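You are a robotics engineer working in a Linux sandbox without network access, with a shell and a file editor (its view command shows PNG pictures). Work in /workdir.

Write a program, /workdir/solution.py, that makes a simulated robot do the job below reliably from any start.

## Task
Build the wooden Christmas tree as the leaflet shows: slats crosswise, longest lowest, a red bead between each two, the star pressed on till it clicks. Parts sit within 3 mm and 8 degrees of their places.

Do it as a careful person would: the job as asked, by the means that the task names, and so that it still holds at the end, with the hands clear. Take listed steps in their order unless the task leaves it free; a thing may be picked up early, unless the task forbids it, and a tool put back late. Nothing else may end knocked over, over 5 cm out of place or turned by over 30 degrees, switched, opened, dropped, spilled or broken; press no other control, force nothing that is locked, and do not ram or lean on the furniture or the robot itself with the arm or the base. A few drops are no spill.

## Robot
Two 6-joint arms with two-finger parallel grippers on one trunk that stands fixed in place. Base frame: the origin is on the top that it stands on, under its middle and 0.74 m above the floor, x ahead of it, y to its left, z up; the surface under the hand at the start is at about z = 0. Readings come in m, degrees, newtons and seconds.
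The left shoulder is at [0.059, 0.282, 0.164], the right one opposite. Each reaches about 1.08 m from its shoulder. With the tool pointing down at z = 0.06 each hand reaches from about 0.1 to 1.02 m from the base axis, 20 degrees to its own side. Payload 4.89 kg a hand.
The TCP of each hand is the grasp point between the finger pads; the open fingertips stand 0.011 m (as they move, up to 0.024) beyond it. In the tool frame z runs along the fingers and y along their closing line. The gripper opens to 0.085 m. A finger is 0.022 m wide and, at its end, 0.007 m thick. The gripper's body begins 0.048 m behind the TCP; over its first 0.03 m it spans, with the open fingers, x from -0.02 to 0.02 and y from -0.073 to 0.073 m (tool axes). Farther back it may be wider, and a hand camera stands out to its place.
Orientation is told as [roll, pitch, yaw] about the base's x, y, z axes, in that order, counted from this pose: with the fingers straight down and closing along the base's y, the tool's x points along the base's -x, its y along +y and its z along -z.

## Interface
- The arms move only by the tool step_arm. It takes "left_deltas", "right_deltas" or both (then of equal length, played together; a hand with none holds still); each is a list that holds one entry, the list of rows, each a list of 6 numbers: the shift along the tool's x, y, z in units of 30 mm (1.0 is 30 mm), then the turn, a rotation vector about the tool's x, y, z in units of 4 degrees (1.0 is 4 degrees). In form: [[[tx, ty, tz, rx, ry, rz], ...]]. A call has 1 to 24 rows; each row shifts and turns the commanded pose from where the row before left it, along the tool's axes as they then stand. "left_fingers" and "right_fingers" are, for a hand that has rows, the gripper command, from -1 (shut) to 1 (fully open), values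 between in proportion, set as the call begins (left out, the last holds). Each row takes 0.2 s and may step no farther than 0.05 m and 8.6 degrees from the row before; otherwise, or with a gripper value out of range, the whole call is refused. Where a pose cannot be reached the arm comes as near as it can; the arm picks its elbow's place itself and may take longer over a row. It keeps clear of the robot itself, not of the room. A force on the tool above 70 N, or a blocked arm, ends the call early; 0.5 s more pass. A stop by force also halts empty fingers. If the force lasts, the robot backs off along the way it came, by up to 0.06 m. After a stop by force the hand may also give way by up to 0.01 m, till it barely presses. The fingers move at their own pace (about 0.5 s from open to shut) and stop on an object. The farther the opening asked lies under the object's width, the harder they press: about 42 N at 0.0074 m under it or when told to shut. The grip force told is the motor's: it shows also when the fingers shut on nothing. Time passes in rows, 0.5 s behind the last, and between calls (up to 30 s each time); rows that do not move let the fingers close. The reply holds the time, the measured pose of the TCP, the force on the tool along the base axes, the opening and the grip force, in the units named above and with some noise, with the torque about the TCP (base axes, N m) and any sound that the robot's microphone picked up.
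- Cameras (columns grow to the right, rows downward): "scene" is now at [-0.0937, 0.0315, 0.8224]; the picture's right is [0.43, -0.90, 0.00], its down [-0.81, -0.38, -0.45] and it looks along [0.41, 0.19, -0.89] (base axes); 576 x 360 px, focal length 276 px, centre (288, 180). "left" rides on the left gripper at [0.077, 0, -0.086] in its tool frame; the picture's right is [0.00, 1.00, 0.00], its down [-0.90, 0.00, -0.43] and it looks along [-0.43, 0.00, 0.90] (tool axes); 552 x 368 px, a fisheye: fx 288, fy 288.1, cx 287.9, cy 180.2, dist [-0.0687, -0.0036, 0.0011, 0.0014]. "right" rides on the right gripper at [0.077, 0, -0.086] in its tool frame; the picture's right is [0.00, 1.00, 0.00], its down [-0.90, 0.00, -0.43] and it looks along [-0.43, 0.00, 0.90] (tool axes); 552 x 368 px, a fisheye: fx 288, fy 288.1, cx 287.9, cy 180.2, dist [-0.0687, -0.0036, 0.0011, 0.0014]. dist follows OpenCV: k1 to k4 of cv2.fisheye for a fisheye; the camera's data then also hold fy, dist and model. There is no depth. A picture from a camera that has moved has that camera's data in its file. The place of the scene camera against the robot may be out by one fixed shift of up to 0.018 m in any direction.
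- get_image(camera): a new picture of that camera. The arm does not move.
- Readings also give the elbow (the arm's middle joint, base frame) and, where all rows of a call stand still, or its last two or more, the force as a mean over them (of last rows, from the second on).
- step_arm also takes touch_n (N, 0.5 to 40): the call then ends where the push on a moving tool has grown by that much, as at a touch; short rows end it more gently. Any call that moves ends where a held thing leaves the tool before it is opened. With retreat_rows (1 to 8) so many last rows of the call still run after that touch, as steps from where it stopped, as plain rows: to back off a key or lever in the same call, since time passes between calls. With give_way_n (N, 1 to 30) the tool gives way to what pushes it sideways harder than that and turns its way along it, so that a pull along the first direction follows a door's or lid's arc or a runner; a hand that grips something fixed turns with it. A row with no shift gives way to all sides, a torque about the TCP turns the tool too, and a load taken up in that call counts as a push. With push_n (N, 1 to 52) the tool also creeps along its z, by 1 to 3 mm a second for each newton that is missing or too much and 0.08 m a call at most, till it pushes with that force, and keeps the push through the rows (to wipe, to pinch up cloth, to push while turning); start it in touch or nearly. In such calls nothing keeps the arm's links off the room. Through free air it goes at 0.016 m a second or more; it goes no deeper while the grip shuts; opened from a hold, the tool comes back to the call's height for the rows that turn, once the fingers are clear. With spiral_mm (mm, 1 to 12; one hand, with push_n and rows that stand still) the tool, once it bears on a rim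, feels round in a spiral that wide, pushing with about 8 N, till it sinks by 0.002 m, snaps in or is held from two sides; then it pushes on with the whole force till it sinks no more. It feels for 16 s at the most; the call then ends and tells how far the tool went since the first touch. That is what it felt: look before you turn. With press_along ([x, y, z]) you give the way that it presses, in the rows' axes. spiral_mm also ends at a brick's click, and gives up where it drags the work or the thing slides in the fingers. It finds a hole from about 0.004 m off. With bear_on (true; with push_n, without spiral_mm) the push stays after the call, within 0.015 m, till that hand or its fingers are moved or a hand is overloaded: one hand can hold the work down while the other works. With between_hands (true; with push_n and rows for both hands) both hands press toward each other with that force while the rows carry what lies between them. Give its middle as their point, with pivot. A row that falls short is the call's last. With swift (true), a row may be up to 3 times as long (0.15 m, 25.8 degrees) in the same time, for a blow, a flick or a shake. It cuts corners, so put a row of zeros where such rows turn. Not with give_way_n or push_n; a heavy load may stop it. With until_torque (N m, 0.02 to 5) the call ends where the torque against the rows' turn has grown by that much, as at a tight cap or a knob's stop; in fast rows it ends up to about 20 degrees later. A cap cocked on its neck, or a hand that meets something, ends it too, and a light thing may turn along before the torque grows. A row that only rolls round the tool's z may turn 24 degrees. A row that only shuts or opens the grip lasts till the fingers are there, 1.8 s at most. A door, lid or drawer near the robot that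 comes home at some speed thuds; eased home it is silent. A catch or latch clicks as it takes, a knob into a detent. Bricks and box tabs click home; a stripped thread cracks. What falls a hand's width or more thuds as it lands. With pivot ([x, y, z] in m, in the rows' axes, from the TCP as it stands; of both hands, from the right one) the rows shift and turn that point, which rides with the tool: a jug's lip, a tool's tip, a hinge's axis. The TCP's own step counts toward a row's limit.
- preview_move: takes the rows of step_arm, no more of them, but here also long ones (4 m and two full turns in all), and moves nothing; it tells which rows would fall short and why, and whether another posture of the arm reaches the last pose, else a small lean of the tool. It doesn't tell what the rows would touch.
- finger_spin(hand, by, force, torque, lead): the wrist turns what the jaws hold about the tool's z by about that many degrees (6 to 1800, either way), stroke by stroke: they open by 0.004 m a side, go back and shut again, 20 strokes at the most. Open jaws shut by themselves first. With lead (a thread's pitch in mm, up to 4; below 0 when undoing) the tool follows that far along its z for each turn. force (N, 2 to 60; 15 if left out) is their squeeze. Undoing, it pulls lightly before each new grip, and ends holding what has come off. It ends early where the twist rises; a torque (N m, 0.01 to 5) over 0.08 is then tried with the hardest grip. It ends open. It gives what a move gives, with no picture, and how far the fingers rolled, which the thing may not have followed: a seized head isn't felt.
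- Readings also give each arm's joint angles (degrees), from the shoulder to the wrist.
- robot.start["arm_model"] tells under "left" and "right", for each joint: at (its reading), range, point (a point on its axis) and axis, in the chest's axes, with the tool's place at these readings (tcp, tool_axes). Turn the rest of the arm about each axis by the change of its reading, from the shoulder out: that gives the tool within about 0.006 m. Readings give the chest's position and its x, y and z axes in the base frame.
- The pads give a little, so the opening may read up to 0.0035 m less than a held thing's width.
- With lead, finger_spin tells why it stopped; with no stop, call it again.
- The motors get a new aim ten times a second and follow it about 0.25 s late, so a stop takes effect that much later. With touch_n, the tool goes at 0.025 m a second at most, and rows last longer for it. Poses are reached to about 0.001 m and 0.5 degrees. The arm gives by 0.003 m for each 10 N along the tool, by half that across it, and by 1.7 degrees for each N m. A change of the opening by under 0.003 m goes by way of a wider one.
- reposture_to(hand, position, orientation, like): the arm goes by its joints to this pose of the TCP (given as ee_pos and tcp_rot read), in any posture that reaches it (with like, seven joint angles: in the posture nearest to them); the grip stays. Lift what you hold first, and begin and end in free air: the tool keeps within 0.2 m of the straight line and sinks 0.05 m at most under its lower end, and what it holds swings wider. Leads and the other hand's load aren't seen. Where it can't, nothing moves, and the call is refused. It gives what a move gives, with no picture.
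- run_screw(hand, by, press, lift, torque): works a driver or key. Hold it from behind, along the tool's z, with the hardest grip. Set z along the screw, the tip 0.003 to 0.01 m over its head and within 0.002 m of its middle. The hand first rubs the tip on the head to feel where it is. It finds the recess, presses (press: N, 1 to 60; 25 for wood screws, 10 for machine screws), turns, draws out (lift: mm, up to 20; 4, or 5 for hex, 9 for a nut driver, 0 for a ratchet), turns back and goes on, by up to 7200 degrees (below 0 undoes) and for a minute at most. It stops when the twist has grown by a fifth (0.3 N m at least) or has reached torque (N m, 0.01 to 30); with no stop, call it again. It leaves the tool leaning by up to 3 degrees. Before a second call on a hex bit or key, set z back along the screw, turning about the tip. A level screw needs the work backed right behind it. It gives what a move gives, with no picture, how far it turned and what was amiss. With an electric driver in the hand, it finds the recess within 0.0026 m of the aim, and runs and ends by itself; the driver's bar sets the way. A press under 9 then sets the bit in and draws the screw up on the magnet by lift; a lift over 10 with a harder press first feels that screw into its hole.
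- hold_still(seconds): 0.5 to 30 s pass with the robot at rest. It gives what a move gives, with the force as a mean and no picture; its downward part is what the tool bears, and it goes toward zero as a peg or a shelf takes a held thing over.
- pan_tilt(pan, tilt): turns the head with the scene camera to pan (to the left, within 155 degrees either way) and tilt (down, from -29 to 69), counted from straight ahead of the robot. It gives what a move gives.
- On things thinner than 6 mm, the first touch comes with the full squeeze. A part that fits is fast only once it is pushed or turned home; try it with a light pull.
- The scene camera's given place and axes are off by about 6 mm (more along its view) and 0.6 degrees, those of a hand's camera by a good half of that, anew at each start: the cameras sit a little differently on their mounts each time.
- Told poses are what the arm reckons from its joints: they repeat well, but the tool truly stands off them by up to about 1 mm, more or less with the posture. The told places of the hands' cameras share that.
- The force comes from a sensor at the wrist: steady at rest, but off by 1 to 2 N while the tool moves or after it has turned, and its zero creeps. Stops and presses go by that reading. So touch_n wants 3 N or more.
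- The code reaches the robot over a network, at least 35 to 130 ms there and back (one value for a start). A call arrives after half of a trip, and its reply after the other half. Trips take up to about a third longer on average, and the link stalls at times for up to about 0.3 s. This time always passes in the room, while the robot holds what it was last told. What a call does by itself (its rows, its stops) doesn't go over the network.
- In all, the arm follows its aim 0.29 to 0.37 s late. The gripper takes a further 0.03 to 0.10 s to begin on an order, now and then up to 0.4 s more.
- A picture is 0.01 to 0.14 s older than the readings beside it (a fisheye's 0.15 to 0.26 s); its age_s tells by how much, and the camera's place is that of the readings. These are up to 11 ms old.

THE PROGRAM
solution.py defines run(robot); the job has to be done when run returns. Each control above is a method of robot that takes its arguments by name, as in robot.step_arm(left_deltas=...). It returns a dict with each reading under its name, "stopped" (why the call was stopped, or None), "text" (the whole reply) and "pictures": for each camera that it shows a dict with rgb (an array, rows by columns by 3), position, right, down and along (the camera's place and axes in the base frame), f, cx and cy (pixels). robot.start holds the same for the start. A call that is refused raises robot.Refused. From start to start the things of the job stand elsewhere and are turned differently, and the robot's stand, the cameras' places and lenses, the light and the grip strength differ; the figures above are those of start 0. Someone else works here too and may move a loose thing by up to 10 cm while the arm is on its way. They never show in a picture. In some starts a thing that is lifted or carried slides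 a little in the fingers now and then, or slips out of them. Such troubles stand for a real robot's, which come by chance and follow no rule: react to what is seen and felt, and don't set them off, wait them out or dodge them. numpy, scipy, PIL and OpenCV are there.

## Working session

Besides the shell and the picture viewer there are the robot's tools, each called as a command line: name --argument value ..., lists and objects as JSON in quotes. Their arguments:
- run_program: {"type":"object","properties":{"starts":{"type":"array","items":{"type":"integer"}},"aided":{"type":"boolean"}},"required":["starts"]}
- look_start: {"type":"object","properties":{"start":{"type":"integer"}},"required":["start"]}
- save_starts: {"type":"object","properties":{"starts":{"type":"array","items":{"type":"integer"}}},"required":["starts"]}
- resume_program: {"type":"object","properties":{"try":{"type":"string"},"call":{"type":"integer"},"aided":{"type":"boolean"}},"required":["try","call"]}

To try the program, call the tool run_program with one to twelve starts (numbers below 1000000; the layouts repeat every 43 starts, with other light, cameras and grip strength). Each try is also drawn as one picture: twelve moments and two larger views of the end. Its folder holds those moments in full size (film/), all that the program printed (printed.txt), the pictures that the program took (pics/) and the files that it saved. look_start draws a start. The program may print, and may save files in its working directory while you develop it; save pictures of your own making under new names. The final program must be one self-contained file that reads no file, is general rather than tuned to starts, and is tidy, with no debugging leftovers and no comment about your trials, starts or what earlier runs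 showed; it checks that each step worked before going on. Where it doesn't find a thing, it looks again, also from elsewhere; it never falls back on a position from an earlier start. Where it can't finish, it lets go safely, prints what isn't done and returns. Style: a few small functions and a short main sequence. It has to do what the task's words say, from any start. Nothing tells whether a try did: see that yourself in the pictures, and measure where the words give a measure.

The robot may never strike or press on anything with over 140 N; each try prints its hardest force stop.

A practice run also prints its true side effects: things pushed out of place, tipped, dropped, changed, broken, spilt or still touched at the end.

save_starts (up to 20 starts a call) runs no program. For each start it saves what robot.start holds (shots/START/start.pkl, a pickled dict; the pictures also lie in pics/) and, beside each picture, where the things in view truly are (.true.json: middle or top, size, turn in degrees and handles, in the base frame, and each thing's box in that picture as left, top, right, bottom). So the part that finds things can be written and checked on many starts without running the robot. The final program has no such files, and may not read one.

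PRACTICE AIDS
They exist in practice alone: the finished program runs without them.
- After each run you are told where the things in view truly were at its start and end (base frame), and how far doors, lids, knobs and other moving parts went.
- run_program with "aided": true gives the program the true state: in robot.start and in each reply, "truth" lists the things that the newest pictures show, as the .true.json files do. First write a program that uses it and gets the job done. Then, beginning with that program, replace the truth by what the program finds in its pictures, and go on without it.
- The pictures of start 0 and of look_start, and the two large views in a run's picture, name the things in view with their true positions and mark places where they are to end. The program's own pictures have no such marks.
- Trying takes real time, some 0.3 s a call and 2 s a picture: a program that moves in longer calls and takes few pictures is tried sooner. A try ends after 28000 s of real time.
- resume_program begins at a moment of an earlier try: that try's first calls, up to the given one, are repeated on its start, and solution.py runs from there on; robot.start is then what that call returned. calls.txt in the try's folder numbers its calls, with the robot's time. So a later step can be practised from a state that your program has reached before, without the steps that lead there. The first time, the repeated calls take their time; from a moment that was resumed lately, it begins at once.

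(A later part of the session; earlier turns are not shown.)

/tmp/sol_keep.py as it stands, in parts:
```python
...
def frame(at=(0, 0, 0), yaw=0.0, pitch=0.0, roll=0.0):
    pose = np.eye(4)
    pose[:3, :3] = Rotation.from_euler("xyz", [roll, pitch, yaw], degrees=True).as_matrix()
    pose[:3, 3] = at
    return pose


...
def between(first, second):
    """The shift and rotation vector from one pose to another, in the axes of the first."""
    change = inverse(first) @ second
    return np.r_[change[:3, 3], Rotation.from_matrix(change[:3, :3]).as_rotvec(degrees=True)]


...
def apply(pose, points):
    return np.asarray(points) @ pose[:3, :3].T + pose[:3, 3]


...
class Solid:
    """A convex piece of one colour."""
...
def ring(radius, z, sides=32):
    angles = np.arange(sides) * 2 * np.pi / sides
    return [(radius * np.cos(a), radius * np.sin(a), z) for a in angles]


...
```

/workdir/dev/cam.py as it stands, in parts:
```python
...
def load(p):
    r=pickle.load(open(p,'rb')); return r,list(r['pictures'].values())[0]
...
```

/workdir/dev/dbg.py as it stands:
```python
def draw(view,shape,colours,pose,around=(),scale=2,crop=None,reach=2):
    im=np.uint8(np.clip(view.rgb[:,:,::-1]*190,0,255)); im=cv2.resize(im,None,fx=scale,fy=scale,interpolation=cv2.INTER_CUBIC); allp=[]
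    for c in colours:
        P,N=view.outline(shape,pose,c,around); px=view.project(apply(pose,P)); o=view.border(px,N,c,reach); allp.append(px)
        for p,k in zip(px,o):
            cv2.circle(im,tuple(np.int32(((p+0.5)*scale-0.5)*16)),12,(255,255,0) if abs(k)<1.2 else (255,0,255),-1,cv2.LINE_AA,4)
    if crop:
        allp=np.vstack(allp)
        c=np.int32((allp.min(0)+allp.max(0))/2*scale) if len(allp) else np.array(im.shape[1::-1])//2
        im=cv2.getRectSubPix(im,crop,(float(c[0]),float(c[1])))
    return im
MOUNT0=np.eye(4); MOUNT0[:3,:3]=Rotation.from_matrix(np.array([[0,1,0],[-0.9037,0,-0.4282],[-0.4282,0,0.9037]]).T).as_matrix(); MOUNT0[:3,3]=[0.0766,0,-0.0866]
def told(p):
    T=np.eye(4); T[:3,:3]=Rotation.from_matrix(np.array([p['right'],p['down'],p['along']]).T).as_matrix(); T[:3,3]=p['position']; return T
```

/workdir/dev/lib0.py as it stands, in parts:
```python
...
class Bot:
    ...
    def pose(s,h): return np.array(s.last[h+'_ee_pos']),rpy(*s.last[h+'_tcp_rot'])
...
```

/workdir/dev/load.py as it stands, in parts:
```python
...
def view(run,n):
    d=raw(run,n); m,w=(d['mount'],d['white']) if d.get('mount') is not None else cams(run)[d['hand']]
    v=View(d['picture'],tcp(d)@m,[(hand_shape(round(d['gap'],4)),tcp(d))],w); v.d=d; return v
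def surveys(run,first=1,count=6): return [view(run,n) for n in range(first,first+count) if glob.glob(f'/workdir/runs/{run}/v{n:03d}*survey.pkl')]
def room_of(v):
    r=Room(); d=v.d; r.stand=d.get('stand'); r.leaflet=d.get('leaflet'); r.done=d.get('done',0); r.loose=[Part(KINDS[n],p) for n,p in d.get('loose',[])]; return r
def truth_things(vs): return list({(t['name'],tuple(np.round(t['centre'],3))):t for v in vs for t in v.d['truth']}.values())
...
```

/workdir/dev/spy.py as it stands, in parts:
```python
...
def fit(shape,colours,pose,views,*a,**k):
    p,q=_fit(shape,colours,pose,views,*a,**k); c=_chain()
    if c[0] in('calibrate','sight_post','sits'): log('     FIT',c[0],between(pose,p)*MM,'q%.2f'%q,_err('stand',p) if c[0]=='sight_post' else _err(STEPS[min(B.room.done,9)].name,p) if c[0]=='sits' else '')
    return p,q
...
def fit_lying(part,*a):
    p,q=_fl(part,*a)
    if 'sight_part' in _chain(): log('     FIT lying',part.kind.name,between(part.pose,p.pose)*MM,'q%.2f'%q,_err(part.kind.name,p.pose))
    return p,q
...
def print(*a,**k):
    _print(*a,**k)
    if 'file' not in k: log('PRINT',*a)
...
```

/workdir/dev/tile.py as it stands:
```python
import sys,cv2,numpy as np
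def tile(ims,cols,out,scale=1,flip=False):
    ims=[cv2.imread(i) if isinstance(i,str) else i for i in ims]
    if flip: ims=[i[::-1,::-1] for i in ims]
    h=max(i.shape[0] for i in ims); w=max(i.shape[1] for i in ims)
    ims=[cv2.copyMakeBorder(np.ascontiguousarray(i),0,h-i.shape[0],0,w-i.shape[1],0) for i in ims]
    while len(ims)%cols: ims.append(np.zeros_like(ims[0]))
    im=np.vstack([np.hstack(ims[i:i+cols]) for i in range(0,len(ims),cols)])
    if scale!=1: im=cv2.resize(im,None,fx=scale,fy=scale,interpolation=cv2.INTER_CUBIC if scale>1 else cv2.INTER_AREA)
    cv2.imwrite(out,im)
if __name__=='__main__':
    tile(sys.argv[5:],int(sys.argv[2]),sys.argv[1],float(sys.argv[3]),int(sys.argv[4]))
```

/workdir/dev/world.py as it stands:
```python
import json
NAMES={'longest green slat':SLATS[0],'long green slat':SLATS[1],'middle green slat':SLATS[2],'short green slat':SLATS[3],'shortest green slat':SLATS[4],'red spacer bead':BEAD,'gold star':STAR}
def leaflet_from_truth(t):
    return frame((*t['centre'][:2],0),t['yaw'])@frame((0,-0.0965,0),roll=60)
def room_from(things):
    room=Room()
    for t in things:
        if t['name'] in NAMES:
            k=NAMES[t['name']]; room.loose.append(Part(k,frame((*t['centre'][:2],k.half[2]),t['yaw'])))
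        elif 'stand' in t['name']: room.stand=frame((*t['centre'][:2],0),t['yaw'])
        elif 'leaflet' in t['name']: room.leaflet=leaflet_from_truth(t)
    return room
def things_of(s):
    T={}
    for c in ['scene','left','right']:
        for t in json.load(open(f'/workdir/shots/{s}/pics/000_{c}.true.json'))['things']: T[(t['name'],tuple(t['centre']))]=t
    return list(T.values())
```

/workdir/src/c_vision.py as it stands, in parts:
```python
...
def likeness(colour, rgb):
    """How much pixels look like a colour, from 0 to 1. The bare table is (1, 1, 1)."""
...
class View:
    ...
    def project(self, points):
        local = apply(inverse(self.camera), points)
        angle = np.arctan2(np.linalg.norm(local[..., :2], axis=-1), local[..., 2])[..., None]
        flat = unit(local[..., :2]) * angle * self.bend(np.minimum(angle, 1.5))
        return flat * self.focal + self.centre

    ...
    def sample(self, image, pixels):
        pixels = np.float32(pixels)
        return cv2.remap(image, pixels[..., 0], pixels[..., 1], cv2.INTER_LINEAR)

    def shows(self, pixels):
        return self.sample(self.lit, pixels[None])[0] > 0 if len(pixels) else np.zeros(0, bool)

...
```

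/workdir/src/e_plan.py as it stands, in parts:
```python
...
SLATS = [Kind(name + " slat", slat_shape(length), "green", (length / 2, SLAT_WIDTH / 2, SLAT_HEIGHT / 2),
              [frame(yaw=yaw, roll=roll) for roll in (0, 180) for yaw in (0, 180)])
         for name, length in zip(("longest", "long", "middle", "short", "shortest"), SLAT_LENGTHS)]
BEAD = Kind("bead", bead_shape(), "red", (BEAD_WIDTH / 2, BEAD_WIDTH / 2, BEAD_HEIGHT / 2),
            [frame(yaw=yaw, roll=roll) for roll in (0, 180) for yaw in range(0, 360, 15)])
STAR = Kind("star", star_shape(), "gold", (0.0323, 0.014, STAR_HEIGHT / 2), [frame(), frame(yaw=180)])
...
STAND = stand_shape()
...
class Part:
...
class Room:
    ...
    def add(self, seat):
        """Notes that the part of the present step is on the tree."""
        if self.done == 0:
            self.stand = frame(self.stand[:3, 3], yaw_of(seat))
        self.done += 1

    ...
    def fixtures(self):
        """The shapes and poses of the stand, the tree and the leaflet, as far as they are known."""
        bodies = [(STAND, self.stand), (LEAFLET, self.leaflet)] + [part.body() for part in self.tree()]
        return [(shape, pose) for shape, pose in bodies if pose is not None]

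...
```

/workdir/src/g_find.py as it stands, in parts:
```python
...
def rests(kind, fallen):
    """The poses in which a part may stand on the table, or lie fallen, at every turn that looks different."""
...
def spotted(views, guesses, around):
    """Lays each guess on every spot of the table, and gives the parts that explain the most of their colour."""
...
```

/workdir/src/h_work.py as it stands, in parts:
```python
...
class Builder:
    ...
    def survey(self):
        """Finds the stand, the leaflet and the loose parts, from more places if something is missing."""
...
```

View /tmp/a.png

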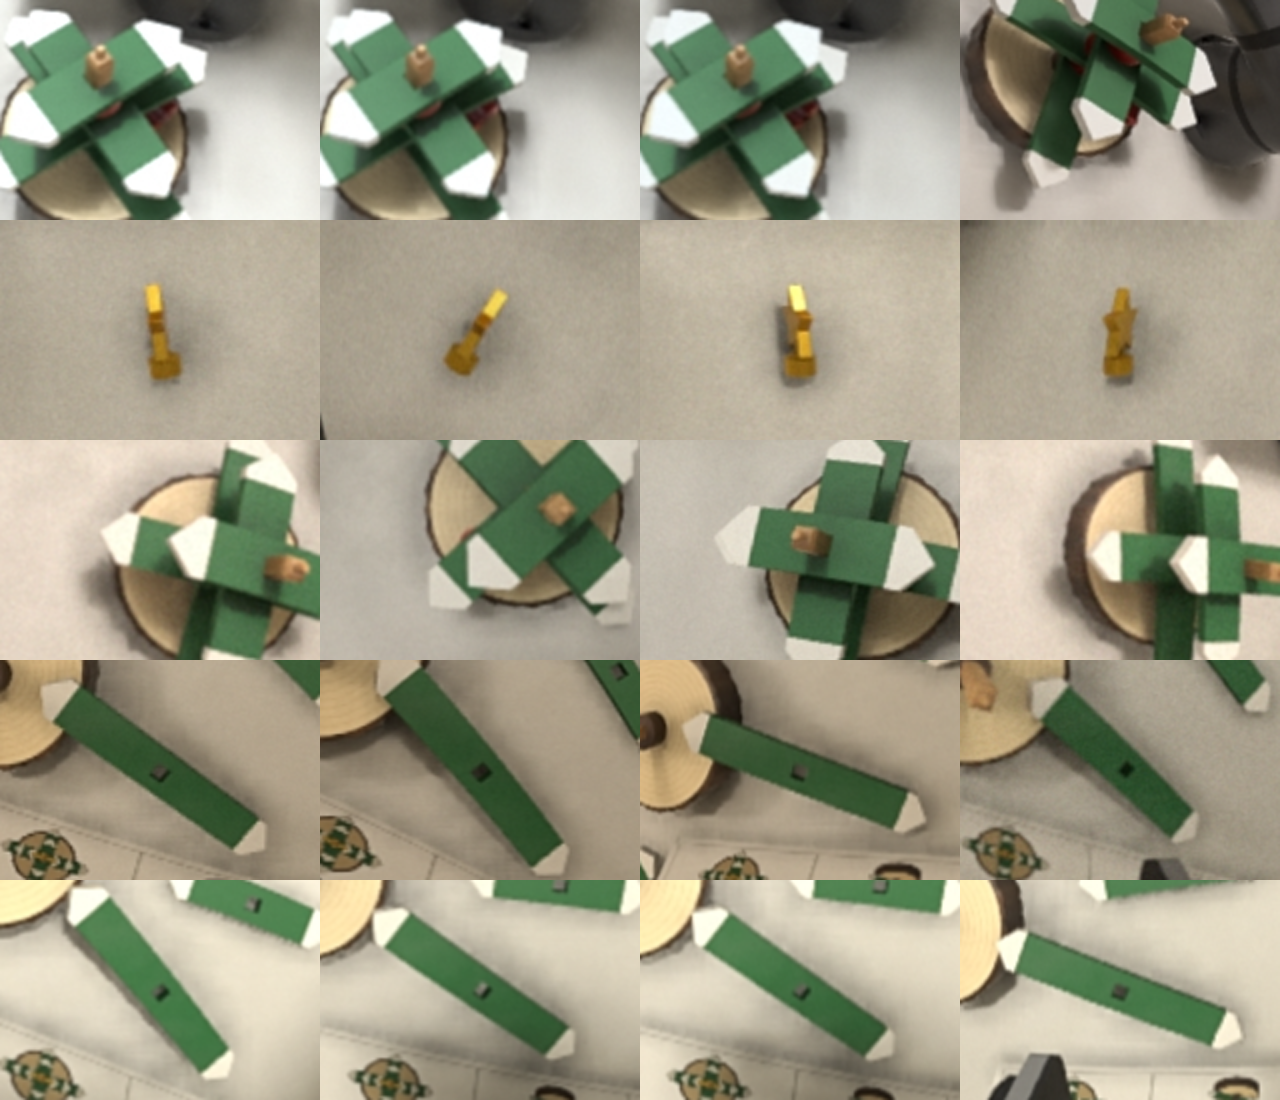

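View /tmp/b.png

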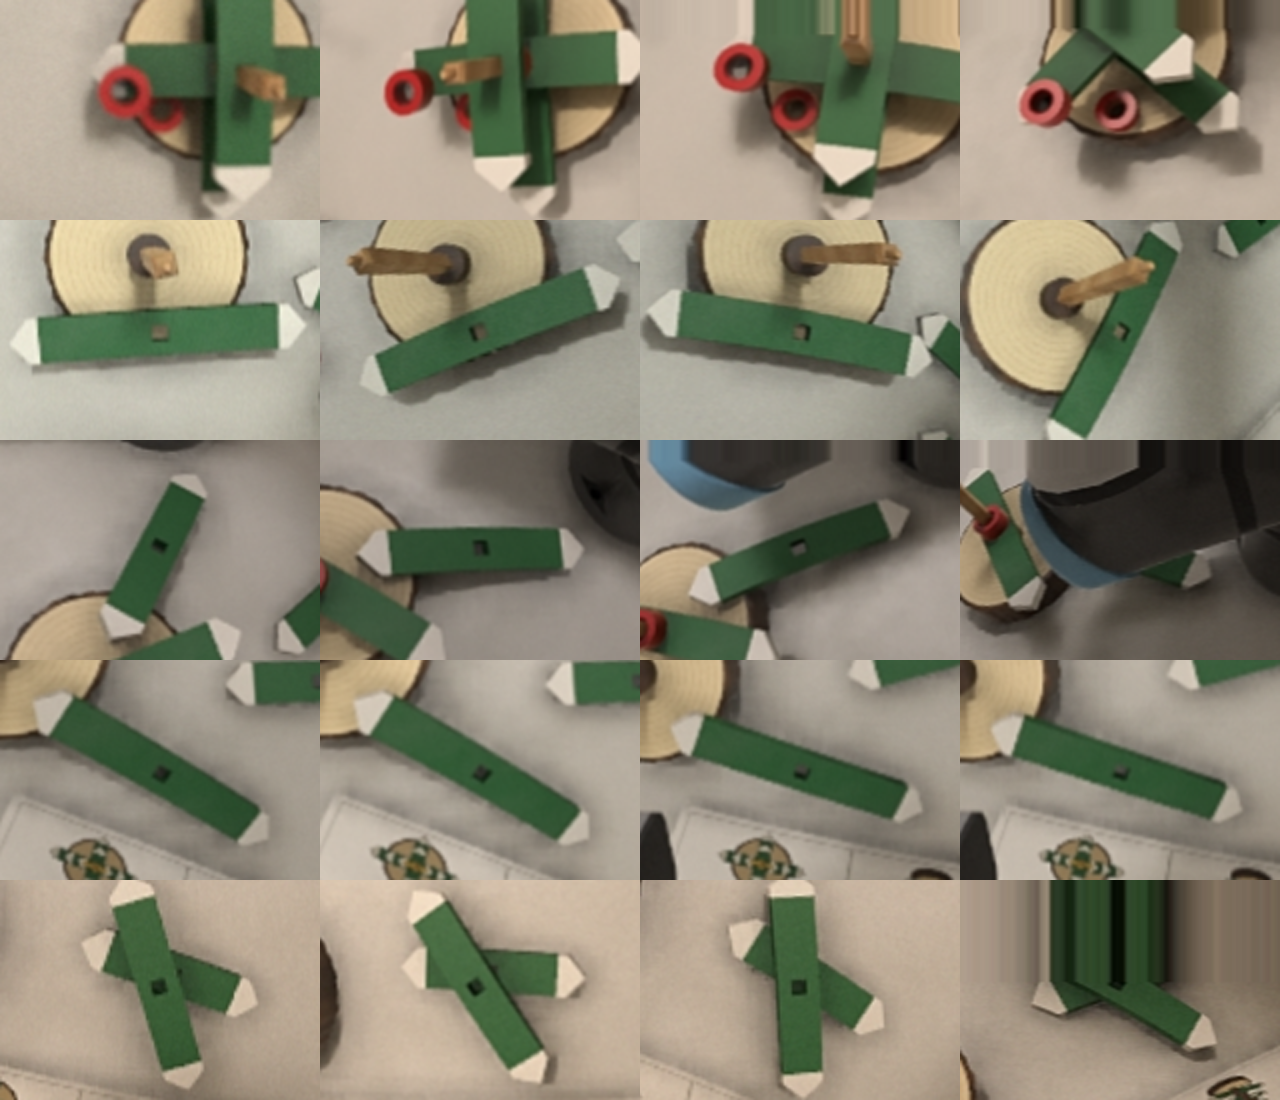

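```bash
cd /workdir && cat >> dev/load.py <<'E'
def survey_sets(run):
    """picture numbers of each survey, split where the first lookout recurs"""
    sets=[]; last=-9
    for f in sorted(glob.glob(f'/workdir/runs/{run}/v*survey.pkl')):
        n=int(os.path.basename(f)[1:4]); d=pickle.load(open(f,'rb'))
        if n!=last+1 or (d['hand']=='right' and np.linalg.norm(np.array(d['pos'][:2])-(0.38,-0.25))<0.01): sets.append([])
        sets[-1].append(n); last=n
    return sets
def loose_truth(vs,stand):
    T={}
    for t in truth_things(vs):
        if t['name'] in NAMES and np.linalg.norm(np.array(t['centre'][:2])-stand[:2,3])>0.008:
            k=[q for q in T if q[0]==t['name'] and np.linalg.norm(np.array(q[1])-t['centre'])<0.01]
            T[k[0] if k else (t['name'],tuple(t['centre']))]=t
    return list(T.values())
E
cat > dev/s2.py <<'E'
from load import *
out=[]
for run in sorted(os.path.basename(r) for r in glob.glob('runs/012_*')+glob.glob('runs/009_*')):
    seen=set()
    for ns in survey_sets(run):
        if len(ns)<5: continue
        vs=[view(run,n) for n in ns[:6]]; room=room_of(vs[-1])
        if room.leaflet is None: continue
        T=loose_truth(vs,room.stand); key=tuple(sorted((t['name'],tuple(np.round(t['centre'],2))) for t in T))
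        if key in seen: continue
        seen.add(key); out.append((run,ns))
        around=room.fixtures(); fits=[]
        for colour,fallen in itertools.product(("green","red","gold"),(False,True)):
            guesses=[Part(kind,rest) for kind in (*SLATS,BEAD,STAR) if kind.colour==colour for rest in rests(kind,fallen)]
            fits+=[fit_lying(p,vs,around,(6,3,2)) for p in spotted(vs,guesses,around)]
        s=[]
        for t in T:
            c=[(q,p) for p,q in fits if p.kind.colour==NAMES[t['name']].colour and np.linalg.norm(p.pose[:2,3]-t['centre'][:2])<0.03]
            odd=t['centre'][2]>0.018 and not (t['name']=='gold star' and t['tilt']==0)
            if not c: s.append(('*' if odd else '')+'none'); continue
            q,p=max(c,key=lambda c:c[0]); s.append('%s%s%.2f%s'%('*' if odd else '',p.kind.colour[0],q,'' if p.kind is NAMES[t['name']] else '(wrong)'))
        print(run,ns[0],len(ns),room.done,' '.join(s),flush=True)
pickle.dump(out,open('dev/sets.pkl','wb'))
E
time OMP_NUM_THREADS=1 python dev/s2.py
```

```text
009_start12 14 6 1 r0.77 g0.79 r0.78 g0.71 r0.76 g0.66 r0.77 g0.66 g0.72
009_start14 31 6 4 r0.79 r0.81 g0.67 g0.73 g0.70 g0.54
009_start15 22 14 2 r0.92 r0.91 g0.73 r0.86 g0.75 g0.81 g0.87
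009_start16 28 6 3 r0.75 r0.74 g0.64 g0.74 r0.77 g0.64 g0.71
009_start16 40 6 4 r0.76 r0.76 g0.67 g0.73 g0.64 g0.74
009_start16 58 6 6 r0.78 g0.75 g0.66 g0.75
009_start18 36 6 5 r0.87 g0.79 r0.89 g0.76 g0.81
009_start18 44 6 5 r0.92 g0.79 r0.84 g0.76 g0.76
009_start18 57 6 6 r0.90 g0.77 g0.75 g0.76
009_start2 51 5 8 g0.79 g0.83
009_start2 58 5 8 g0.76 g0.81
009_start4 41 6 6 r0.89 g0.79 g0.62 g0.77
009_start6 41 6 6 r0.85 g0.74 g0.77 g0.84
012_start0 13 5 1 r0.71 g0.63 r0.70 g0.60 r0.74 g0.56 r0.71 g0.63 g0.77
012_start0 38 5 4 r0.70 g0.56 g0.54 r0.74 g0.63 g0.76
012_start0 73 6 7 *none g0.68 g0.79
012_start10 14 12 1 r0.89 g0.78 r0.87 g0.78 *none g0.80 r0.84 g0.69 g0.82
012_start10 38 12 3 r0.90 g0.78 *none g0.80 *none g0.70 g0.80
012_start10 57 12 4 g0.73 *none g0.81 *none g0.71 g0.84
012_start10 74 12 5 *none g0.80 *none g0.70 g0.81
012_start13 10 12 0 *none r0.72 g0.67 r0.71 g0.69 r0.72 g0.61 r0.67 g0.70 g0.63
012_start15 14 6 1 r0.93 g0.73 r0.93 g0.76 r0.89 g0.77 r0.90 g0.82 g0.87
012_start15 27 12 2 r0.94 *g0.58(wrong) g0.72 r0.89 g0.75 r0.89 g0.81 g0.85
012_start17 9 6 0 *g0.71 r0.87 g0.81 r0.86 g0.76 r0.89 g0.78 r0.85 g0.67 g0.76
012_start18 19 6 2 g0.68 r0.90 g0.74 r0.86 g0.78 r0.84 g0.72 g0.79
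012_start18 27 6 2 g0.77 r0.88 g0.80 r0.87 g0.78 r0.87 g0.75 g0.82
012_start18 42 6 3 r0.88 g0.78 r0.85 g0.76 r0.87 g0.73 g0.78
012_start18 65 6 6 r0.91 g0.78 g0.76 g0.82
012_start18 73 6 6 r0.88 g0.80 g0.74 g0.79
012_start18 86 6 7 r0.88 g0.76 g0.80
012_start18 99 6 8 g0.77 g0.84
012_start18 112 6 9 g0.80
012_start19 9 6 0 g0.72 r0.73 g0.57 r0.74 g0.71 r0.69 g0.65 r0.74 g0.56 g0.71
012_start19 17 6 0 g0.73 r0.77 g0.59 r0.79 g0.72 r0.75 g0.69 r0.78 g0.66 g0.71
012_start19 35 12 2 *g0.39 r0.77 g0.39(wrong) r0.66 g0.60 r0.74 g0.61 g0.67
012_start3 14 6 1 r0.85 g0.72 r0.87 g0.75 r0.86 g0.74 r0.82 g0.80 g0.82
012_start3 27 12 2 g0.81 r0.86 none r0.84 g0.73 r0.82 g0.77 g0.80
012_start3 53 6 4 r0.84 g0.74 r0.84 g0.72 g0.78 g0.80
012_start3 61 6 4 r0.84 g0.80 r0.84 g0.71 g0.77 g0.79
012_start3 75 6 5 r0.82 r0.88 g0.74 g0.75 g0.81
012_start3 93 6 7 r0.87 g0.80 g0.84
012_start3 106 6 8 g0.74 g0.81
012_start3 119 12 9 *g0.25
012_start5 9 6 0 g0.81 r0.89 g0.79 r0.84 g0.81 r0.79 g0.78 r0.82 g0.73 g0.82
012_start5 43 6 2 g0.77 r0.82 g0.81 r0.81 g0.77 r0.81 g0.73 g0.83
012_start5 57 6 3 r0.84 g0.80 r0.80 g0.77 r0.81 g0.72 g0.83
012_start5 65 6 3 r0.84 g0.82 r0.83 g0.80 r0.82 g0.76 g0.83
012_start5 73 6 3 r0.83 g0.81 r0.80 g0.77 r0.79 g0.73 g0.80
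012_start5 106 6 8 g0.79 g0.81
012_start5 119 6 9 g0.82
012_start7 8 6 0 g0.68 r0.83 g0.74 r0.87 g0.69 r0.86 g0.76 r0.89 g0.73 g0.85
012_start7 16 6 0 g0.66 r0.81 g0.72 r0.86 g0.67 r0.84 g0.75 r0.89 g0.74 g0.83
012_start7 29 12 1 r0.85 g0.73 *none g0.66 r0.84 g0.76 r0.90 g0.74 g0.84
012_start7 48 12 2 g0.71 *none g0.63 r0.83 g0.75 r0.86 g0.73 g0.82
012_start7 70 12 3 *none g0.62 r0.81 g0.76 r0.87 g0.73 g0.83
012_start7 94 12 5 *none r0.83 g0.76 g0.72 g0.83
012_start7 116 12 7 *none g0.74 g0.85
012_start8 9 6 0 *g0.34 r0.78 g0.60 r0.79 g0.67 r0.83 g0.73 r0.77 g0.69 g0.71
012_start9 9 6 0 *g0.37 r0.81 g0.72 r0.86 g0.69 r0.84 g0.74 r0.85 g0.65 g0.72
real	3m17.071s
user	3m15.996s
sys	0m1.584s
```

```bash
cd /workdir && cat > dev/s3.py <<'E'
from load import *
for run in ['009_start12','009_start14','009_start15','012_start3','012_start17','012_start8']:
    vs=surveys(run,1,6); t=[t for t in truth_things(vs) if 'stand' in t['name']][0]
    st=frame((*t['centre'][:2],0),t['yaw'])
    p,q=fit(STAND,['log'],st,vs,(.005,.005,.005,0,0,0),reaches=(6,3,2,2))
    px=np.array([v.project(apply(st,[(0.04*np.cos(a),0.04*np.sin(a),0.04) for a in np.arange(0,6.2,.3)])) for v in vs])
    rgb=np.vstack([v.sample(v.rgb,x[None])[0][v.shows(x)] for v,x in zip(vs,px)])
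    print(run,between(st,p)[:3]*1000,q,t['centre'],t['size'],'log gold/red likeness',np.median(likeness('gold',rgb)),np.median(likeness('red',rgb)))
    for t in truth_things(vs):
        if t['name'] in NAMES:
            k=NAMES[t['name']]; pose=frame((*t['centre'][:2],k.half[2]),t['yaw']); t0=time.time()
            p,q=fit(k.shape,[k.colour],pose,vs,(.01,.01,.01,10,10,0 if k is BEAD else 10),[(STAND,st)],(6,3,2)); print('   ',k.name,between(pose,p)*np.array([1000]*3+[1]*3),round(q,2),'%.2fs'%(time.time()-t0))
E
time OMP_NUM_THREADS=1 python dev/s3.py
```

```text
009_start12 [-0.21 -2.34  9.06] 0.6160017434913465 [0.348, 0.15, 0.114] [0.164, 0.164, 0.228] log gold/red likeness 0.17717804 0.0
    longest slat [-2.8   0.38 -3.17  1.33 -0.01  0.46] 0.83 0.07s
    bead [ 0.39 -0.46 -6.42  1.49  1.39  0.  ] 0.83 0.08s
    long slat [-1.08 -2.28 -3.72  4.65 -0.09 -0.42] 0.86 0.06s
    bead [ 0.2  -1.24 -6.15  0.12 -0.28  0.  ] 0.79 0.08s
    middle slat [-2.64  0.42 -3.94  0.11 -0.58 -0.1 ] 0.76 0.07s
    bead [-0.36 -0.4  -6.2   0.78  0.38 -0.  ] 0.89 0.08s
    short slat [ 0.26  1.63 -6.44 -3.36  0.53  0.05] 0.83 0.07s
    bead [-1.47 -0.22 -7.78 -1.5   4.28 -0.  ] 0.89 0.08s
    shortest slat [ 1.31  3.28 -7.67 -4.33  0.63 -0.14] 0.79 0.06s
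    star [ 1.9   0.91 -6.67  0.8   0.54  1.23] 0.81 0.22s
009_start14 [-2.42 -1.89 13.78] 0.300469519397551 [0.28, 0.156, 0.114] [0.164, 0.164, 0.228] log gold/red likeness 0.0 0.0
    longest slat [-2.09 -2.76  0.14 -0.02 -0.34 -0.49] 0.63 0.08s
    bead [ 0.63  1.18 -2.53 -0.11 -2.08 -0.  ] 0.81 0.09s
    long slat [-1.73 -2.56 -0.72  0.9  -2.33  0.09] 0.7 0.07s
    bead [-1.57 -0.26 -3.16  0.59  0.06 -0.  ] 0.87 0.10s
    middle slat [-1.52 -2.31 -0.86  3.78 -1.25  0.02] 0.63 0.08s
    bead [ 0.79  0.52 -4.53 -0.81 -0.96  0.  ] 0.83 0.10s
    short slat [-1.08  0.66 -4.93 -2.95  0.32  0.14] 0.8 0.06s
    bead [-0.25  0.8  -2.75 -2.07  0.54 -0.  ] 0.82 0.08s
    shortest slat [-0.78  0.98 -6.27  0.41 -1.52 -0.61] 0.77 0.06s
    star [-1.47 -1.17 -2.6  -1.57 -0.01 -0.23] 0.57 0.18s
009_start15 [ 1.68  0.79 10.84] 0.7600448805672235 [0.255, 0.168, 0.114] [0.164, 0.164, 0.228] log gold/red likeness 0.2165325 0.0
    longest slat [-2.25  0.57  0.72  0.37  0.74 -0.55] 0.73 0.06s
    bead [-0.07 -1.84  1.66  0.33  0.32 -0.  ] 0.91 0.07s
    long slat [ 1.83  0.14 -0.47 -0.88 -0.69  0.11] 0.7 0.06s
    bead [ 0.3  -1.06  1.78 -0.07  0.31 -0.  ] 0.89 0.07s
    middle slat [ 1.71 -0.43  0.94 -2.51 -1.13 -0.26] 0.73 0.06s
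    bead [ 0.12 -1.16  1.43  0.32 -0.71  0.  ] 0.86 0.08s
    short slat [ 0.79 -1.48  1.46 -0.67  0.09  0.09] 0.73 0.06s
    bead [0.52 2.14 1.5  1.32 1.53 0.  ] 0.87 0.08s
    shortest slat [ 2.55 -1.98  1.17 -4.   -0.07 -0.35] 0.82 0.06s
    star [ 0.42 -1.85  0.61 -0.52 -0.39 -0.13] 0.81 0.17s
012_start3 [ 3.14 -2.72 11.77] 0.7107939606360673 [0.396, 0.156, 0.114] [0.164, 0.164, 0.228] log gold/red likeness 0.2527967 0.0
    longest slat [ 3.02 -1.39 -0.04 -0.59 -0.37 -0.41] 0.79 0.06s
    bead [ 0.8  -0.81  1.03  1.1   1.86  0.  ] 0.84 0.07s
    long slat [-1.88  0.53  0.34 -1.64  0.44 -0.08] 0.74 0.06s
    bead [ 1.97 -0.67  1.42  3.29 -0.5   0.  ] 0.85 0.08s
    middle slat [-2.75  0.6  -0.39 -1.87  0.92 -0.51] 0.78 0.06s
    bead [ 1.86 -1.61  1.27  1.99 -0.75  0.  ] 0.84 0.08s
    short slat [-0.83  2.39  2.02  2.9  -0.54 -0.35] 0.75 0.06s
    bead [ 1.2  -0.42  1.43  2.78  1.34 -0.  ] 0.84 0.08s
    shortest slat [ 1.35  0.52  1.04 -2.31 -1.81  0.07] 0.77 0.05s
    star [ 1.25  1.08 -1.5  -0.12 -1.28  0.63] 0.71 0.17s
012_start17 [-0.63  0.07  6.14] 0.740459781299251 [0.398, 0.075, 0.114] [0.164, 0.164, 0.228] log gold/red likeness 0.28862804 0.0
    longest slat [-0.81  0.8  -1.74  1.68  0.11 -0.18] 0.86 0.06s
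    bead [-0.31 -0.2  -2.39 -0.17 -0.77 -0.  ] 0.87 0.07s
    long slat [-1.64 -0.5  -0.49  1.88 -0.44  0.28] 0.81 0.06s
    bead [-0.65 -0.62 -2.78  0.68 -0.41  0.  ] 0.87 0.07s
    middle slat [ 0.66 -1.16 -0.74  0.79 -0.06 -0.03] 0.82 0.06s
    bead [-0.3  -0.45 -2.93 -0.47  0.85 -0.  ] 0.92 0.07s
    short slat [ 1.05  2.38 -4.33 -3.05  0.45 -0.04] 0.87 0.06s
    bead [ 0.1  -0.02 -4.27  1.53  0.26 -0.  ] 0.92 0.07s
    shortest slat [-1.47 -3.18 -5.77  2.82 -1.25  0.57] 0.81 0.05s
    star [ 0.19  1.2  -4.17  0.69 -0.19  0.28] 0.8 0.20s
012_start8 [-0.11 -0.81 10.97] 0.7526420048226508 [0.338, 0.075, 0.114] [0.164, 0.164, 0.228] log gold/red likeness 0.21301857 0.0
    longest slat [-0.63 -0.69  4.21  0.48 -0.46  0.06] 0.59 0.06s
    bead [ 1.82  1.52  2.68  0.65 -2.09 -0.  ] 0.76 0.07s
    long slat [-0.38 -1.7   7.07  2.42 -1.    0.02] 0.59 0.05s
    bead [-1.87  0.5   1.18 -5.82  1.83  0.  ] 0.76 0.06s
    middle slat [-0.7   0.95  6.25 -0.17  1.1  -0.45] 0.61 0.06s
    bead [-0.59 -2.94  1.63 -0.33  2.44  0.  ] 0.8 0.07s
    short slat [-4.13  0.12 -0.93 -4.48  3.44  1.81] 0.7 0.06s
    bead [ 0.45 -2.8   2.23  1.15  0.2   0.  ] 0.72 0.08s
    shortest slat [-3.53 -1.29 -0.08 -1.35  3.35  1.64] 0.66 0.06s
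    star [-1.96 -0.66  2.37 -0.37  0.99  0.64] 0.7 0.12s
real	0m6.340s
user	0m6.177s
sys	0m0.080s
```

```bash
cd /workdir && cat > dev/s4.py <<'E'
from load import *
for run in ['009_start12','009_start14','009_start15','012_start3','012_start17','012_start8','012_start5','012_start19']:
    vs=surveys(run,1,6); t=[t for t in truth_things(vs) if 'stand' in t['name']][0]
    st=frame((*t['centre'][:2],0),t['yaw']); out=[]
    for r in (0.076,0.077,0.078,0.079,0.080):
        sh=[Solid("bark", ring(0.082, 0) + ring(0.082, 0.044 - 0.0004)),Solid("log", ring(r, 0.044 - 0.0001, 96) + ring(r, 0.044, 96))]+STAND[2:]
        p,q=fit(sh,['log'],st,vs,(.005,.005,0,0,0,0),reaches=(6,3,2,2)); out.append('%.2f'%q)
    p,q=fit(STAND,['log'],st,vs,(.005,.005,0,0,0,0),reaches=(6,3,2,2))
    print(run,out,'old %.2f'%q)
E
time OMP_NUM_THREADS=1 python dev/s4.py
```

```text
009_start12 ['0.43', '0.49', '0.57', '0.68', '0.70'] old 0.54
009_start14 ['0.17', '0.26', '0.26', '0.31', '0.38'] old 0.26
009_start15 ['0.67', '0.74', '0.70', '0.68', '0.69'] old 0.62
012_start3 ['0.62', '0.69', '0.64', '0.65', '0.63'] old 0.61
012_start17 ['0.66', '0.73', '0.74', '0.73', '0.69'] old 0.75
012_start8 ['0.56', '0.65', '0.65', '0.69', '0.65'] old 0.62
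012_start5 ['0.56', '0.67', '0.72', '0.78', '0.76'] old 0.72
012_start19 ['0.63', '0.65', '0.64', '0.58', '0.53'] old 0.59
real	0m7.205s
user	0m7.075s
sys	0m0.100s
```

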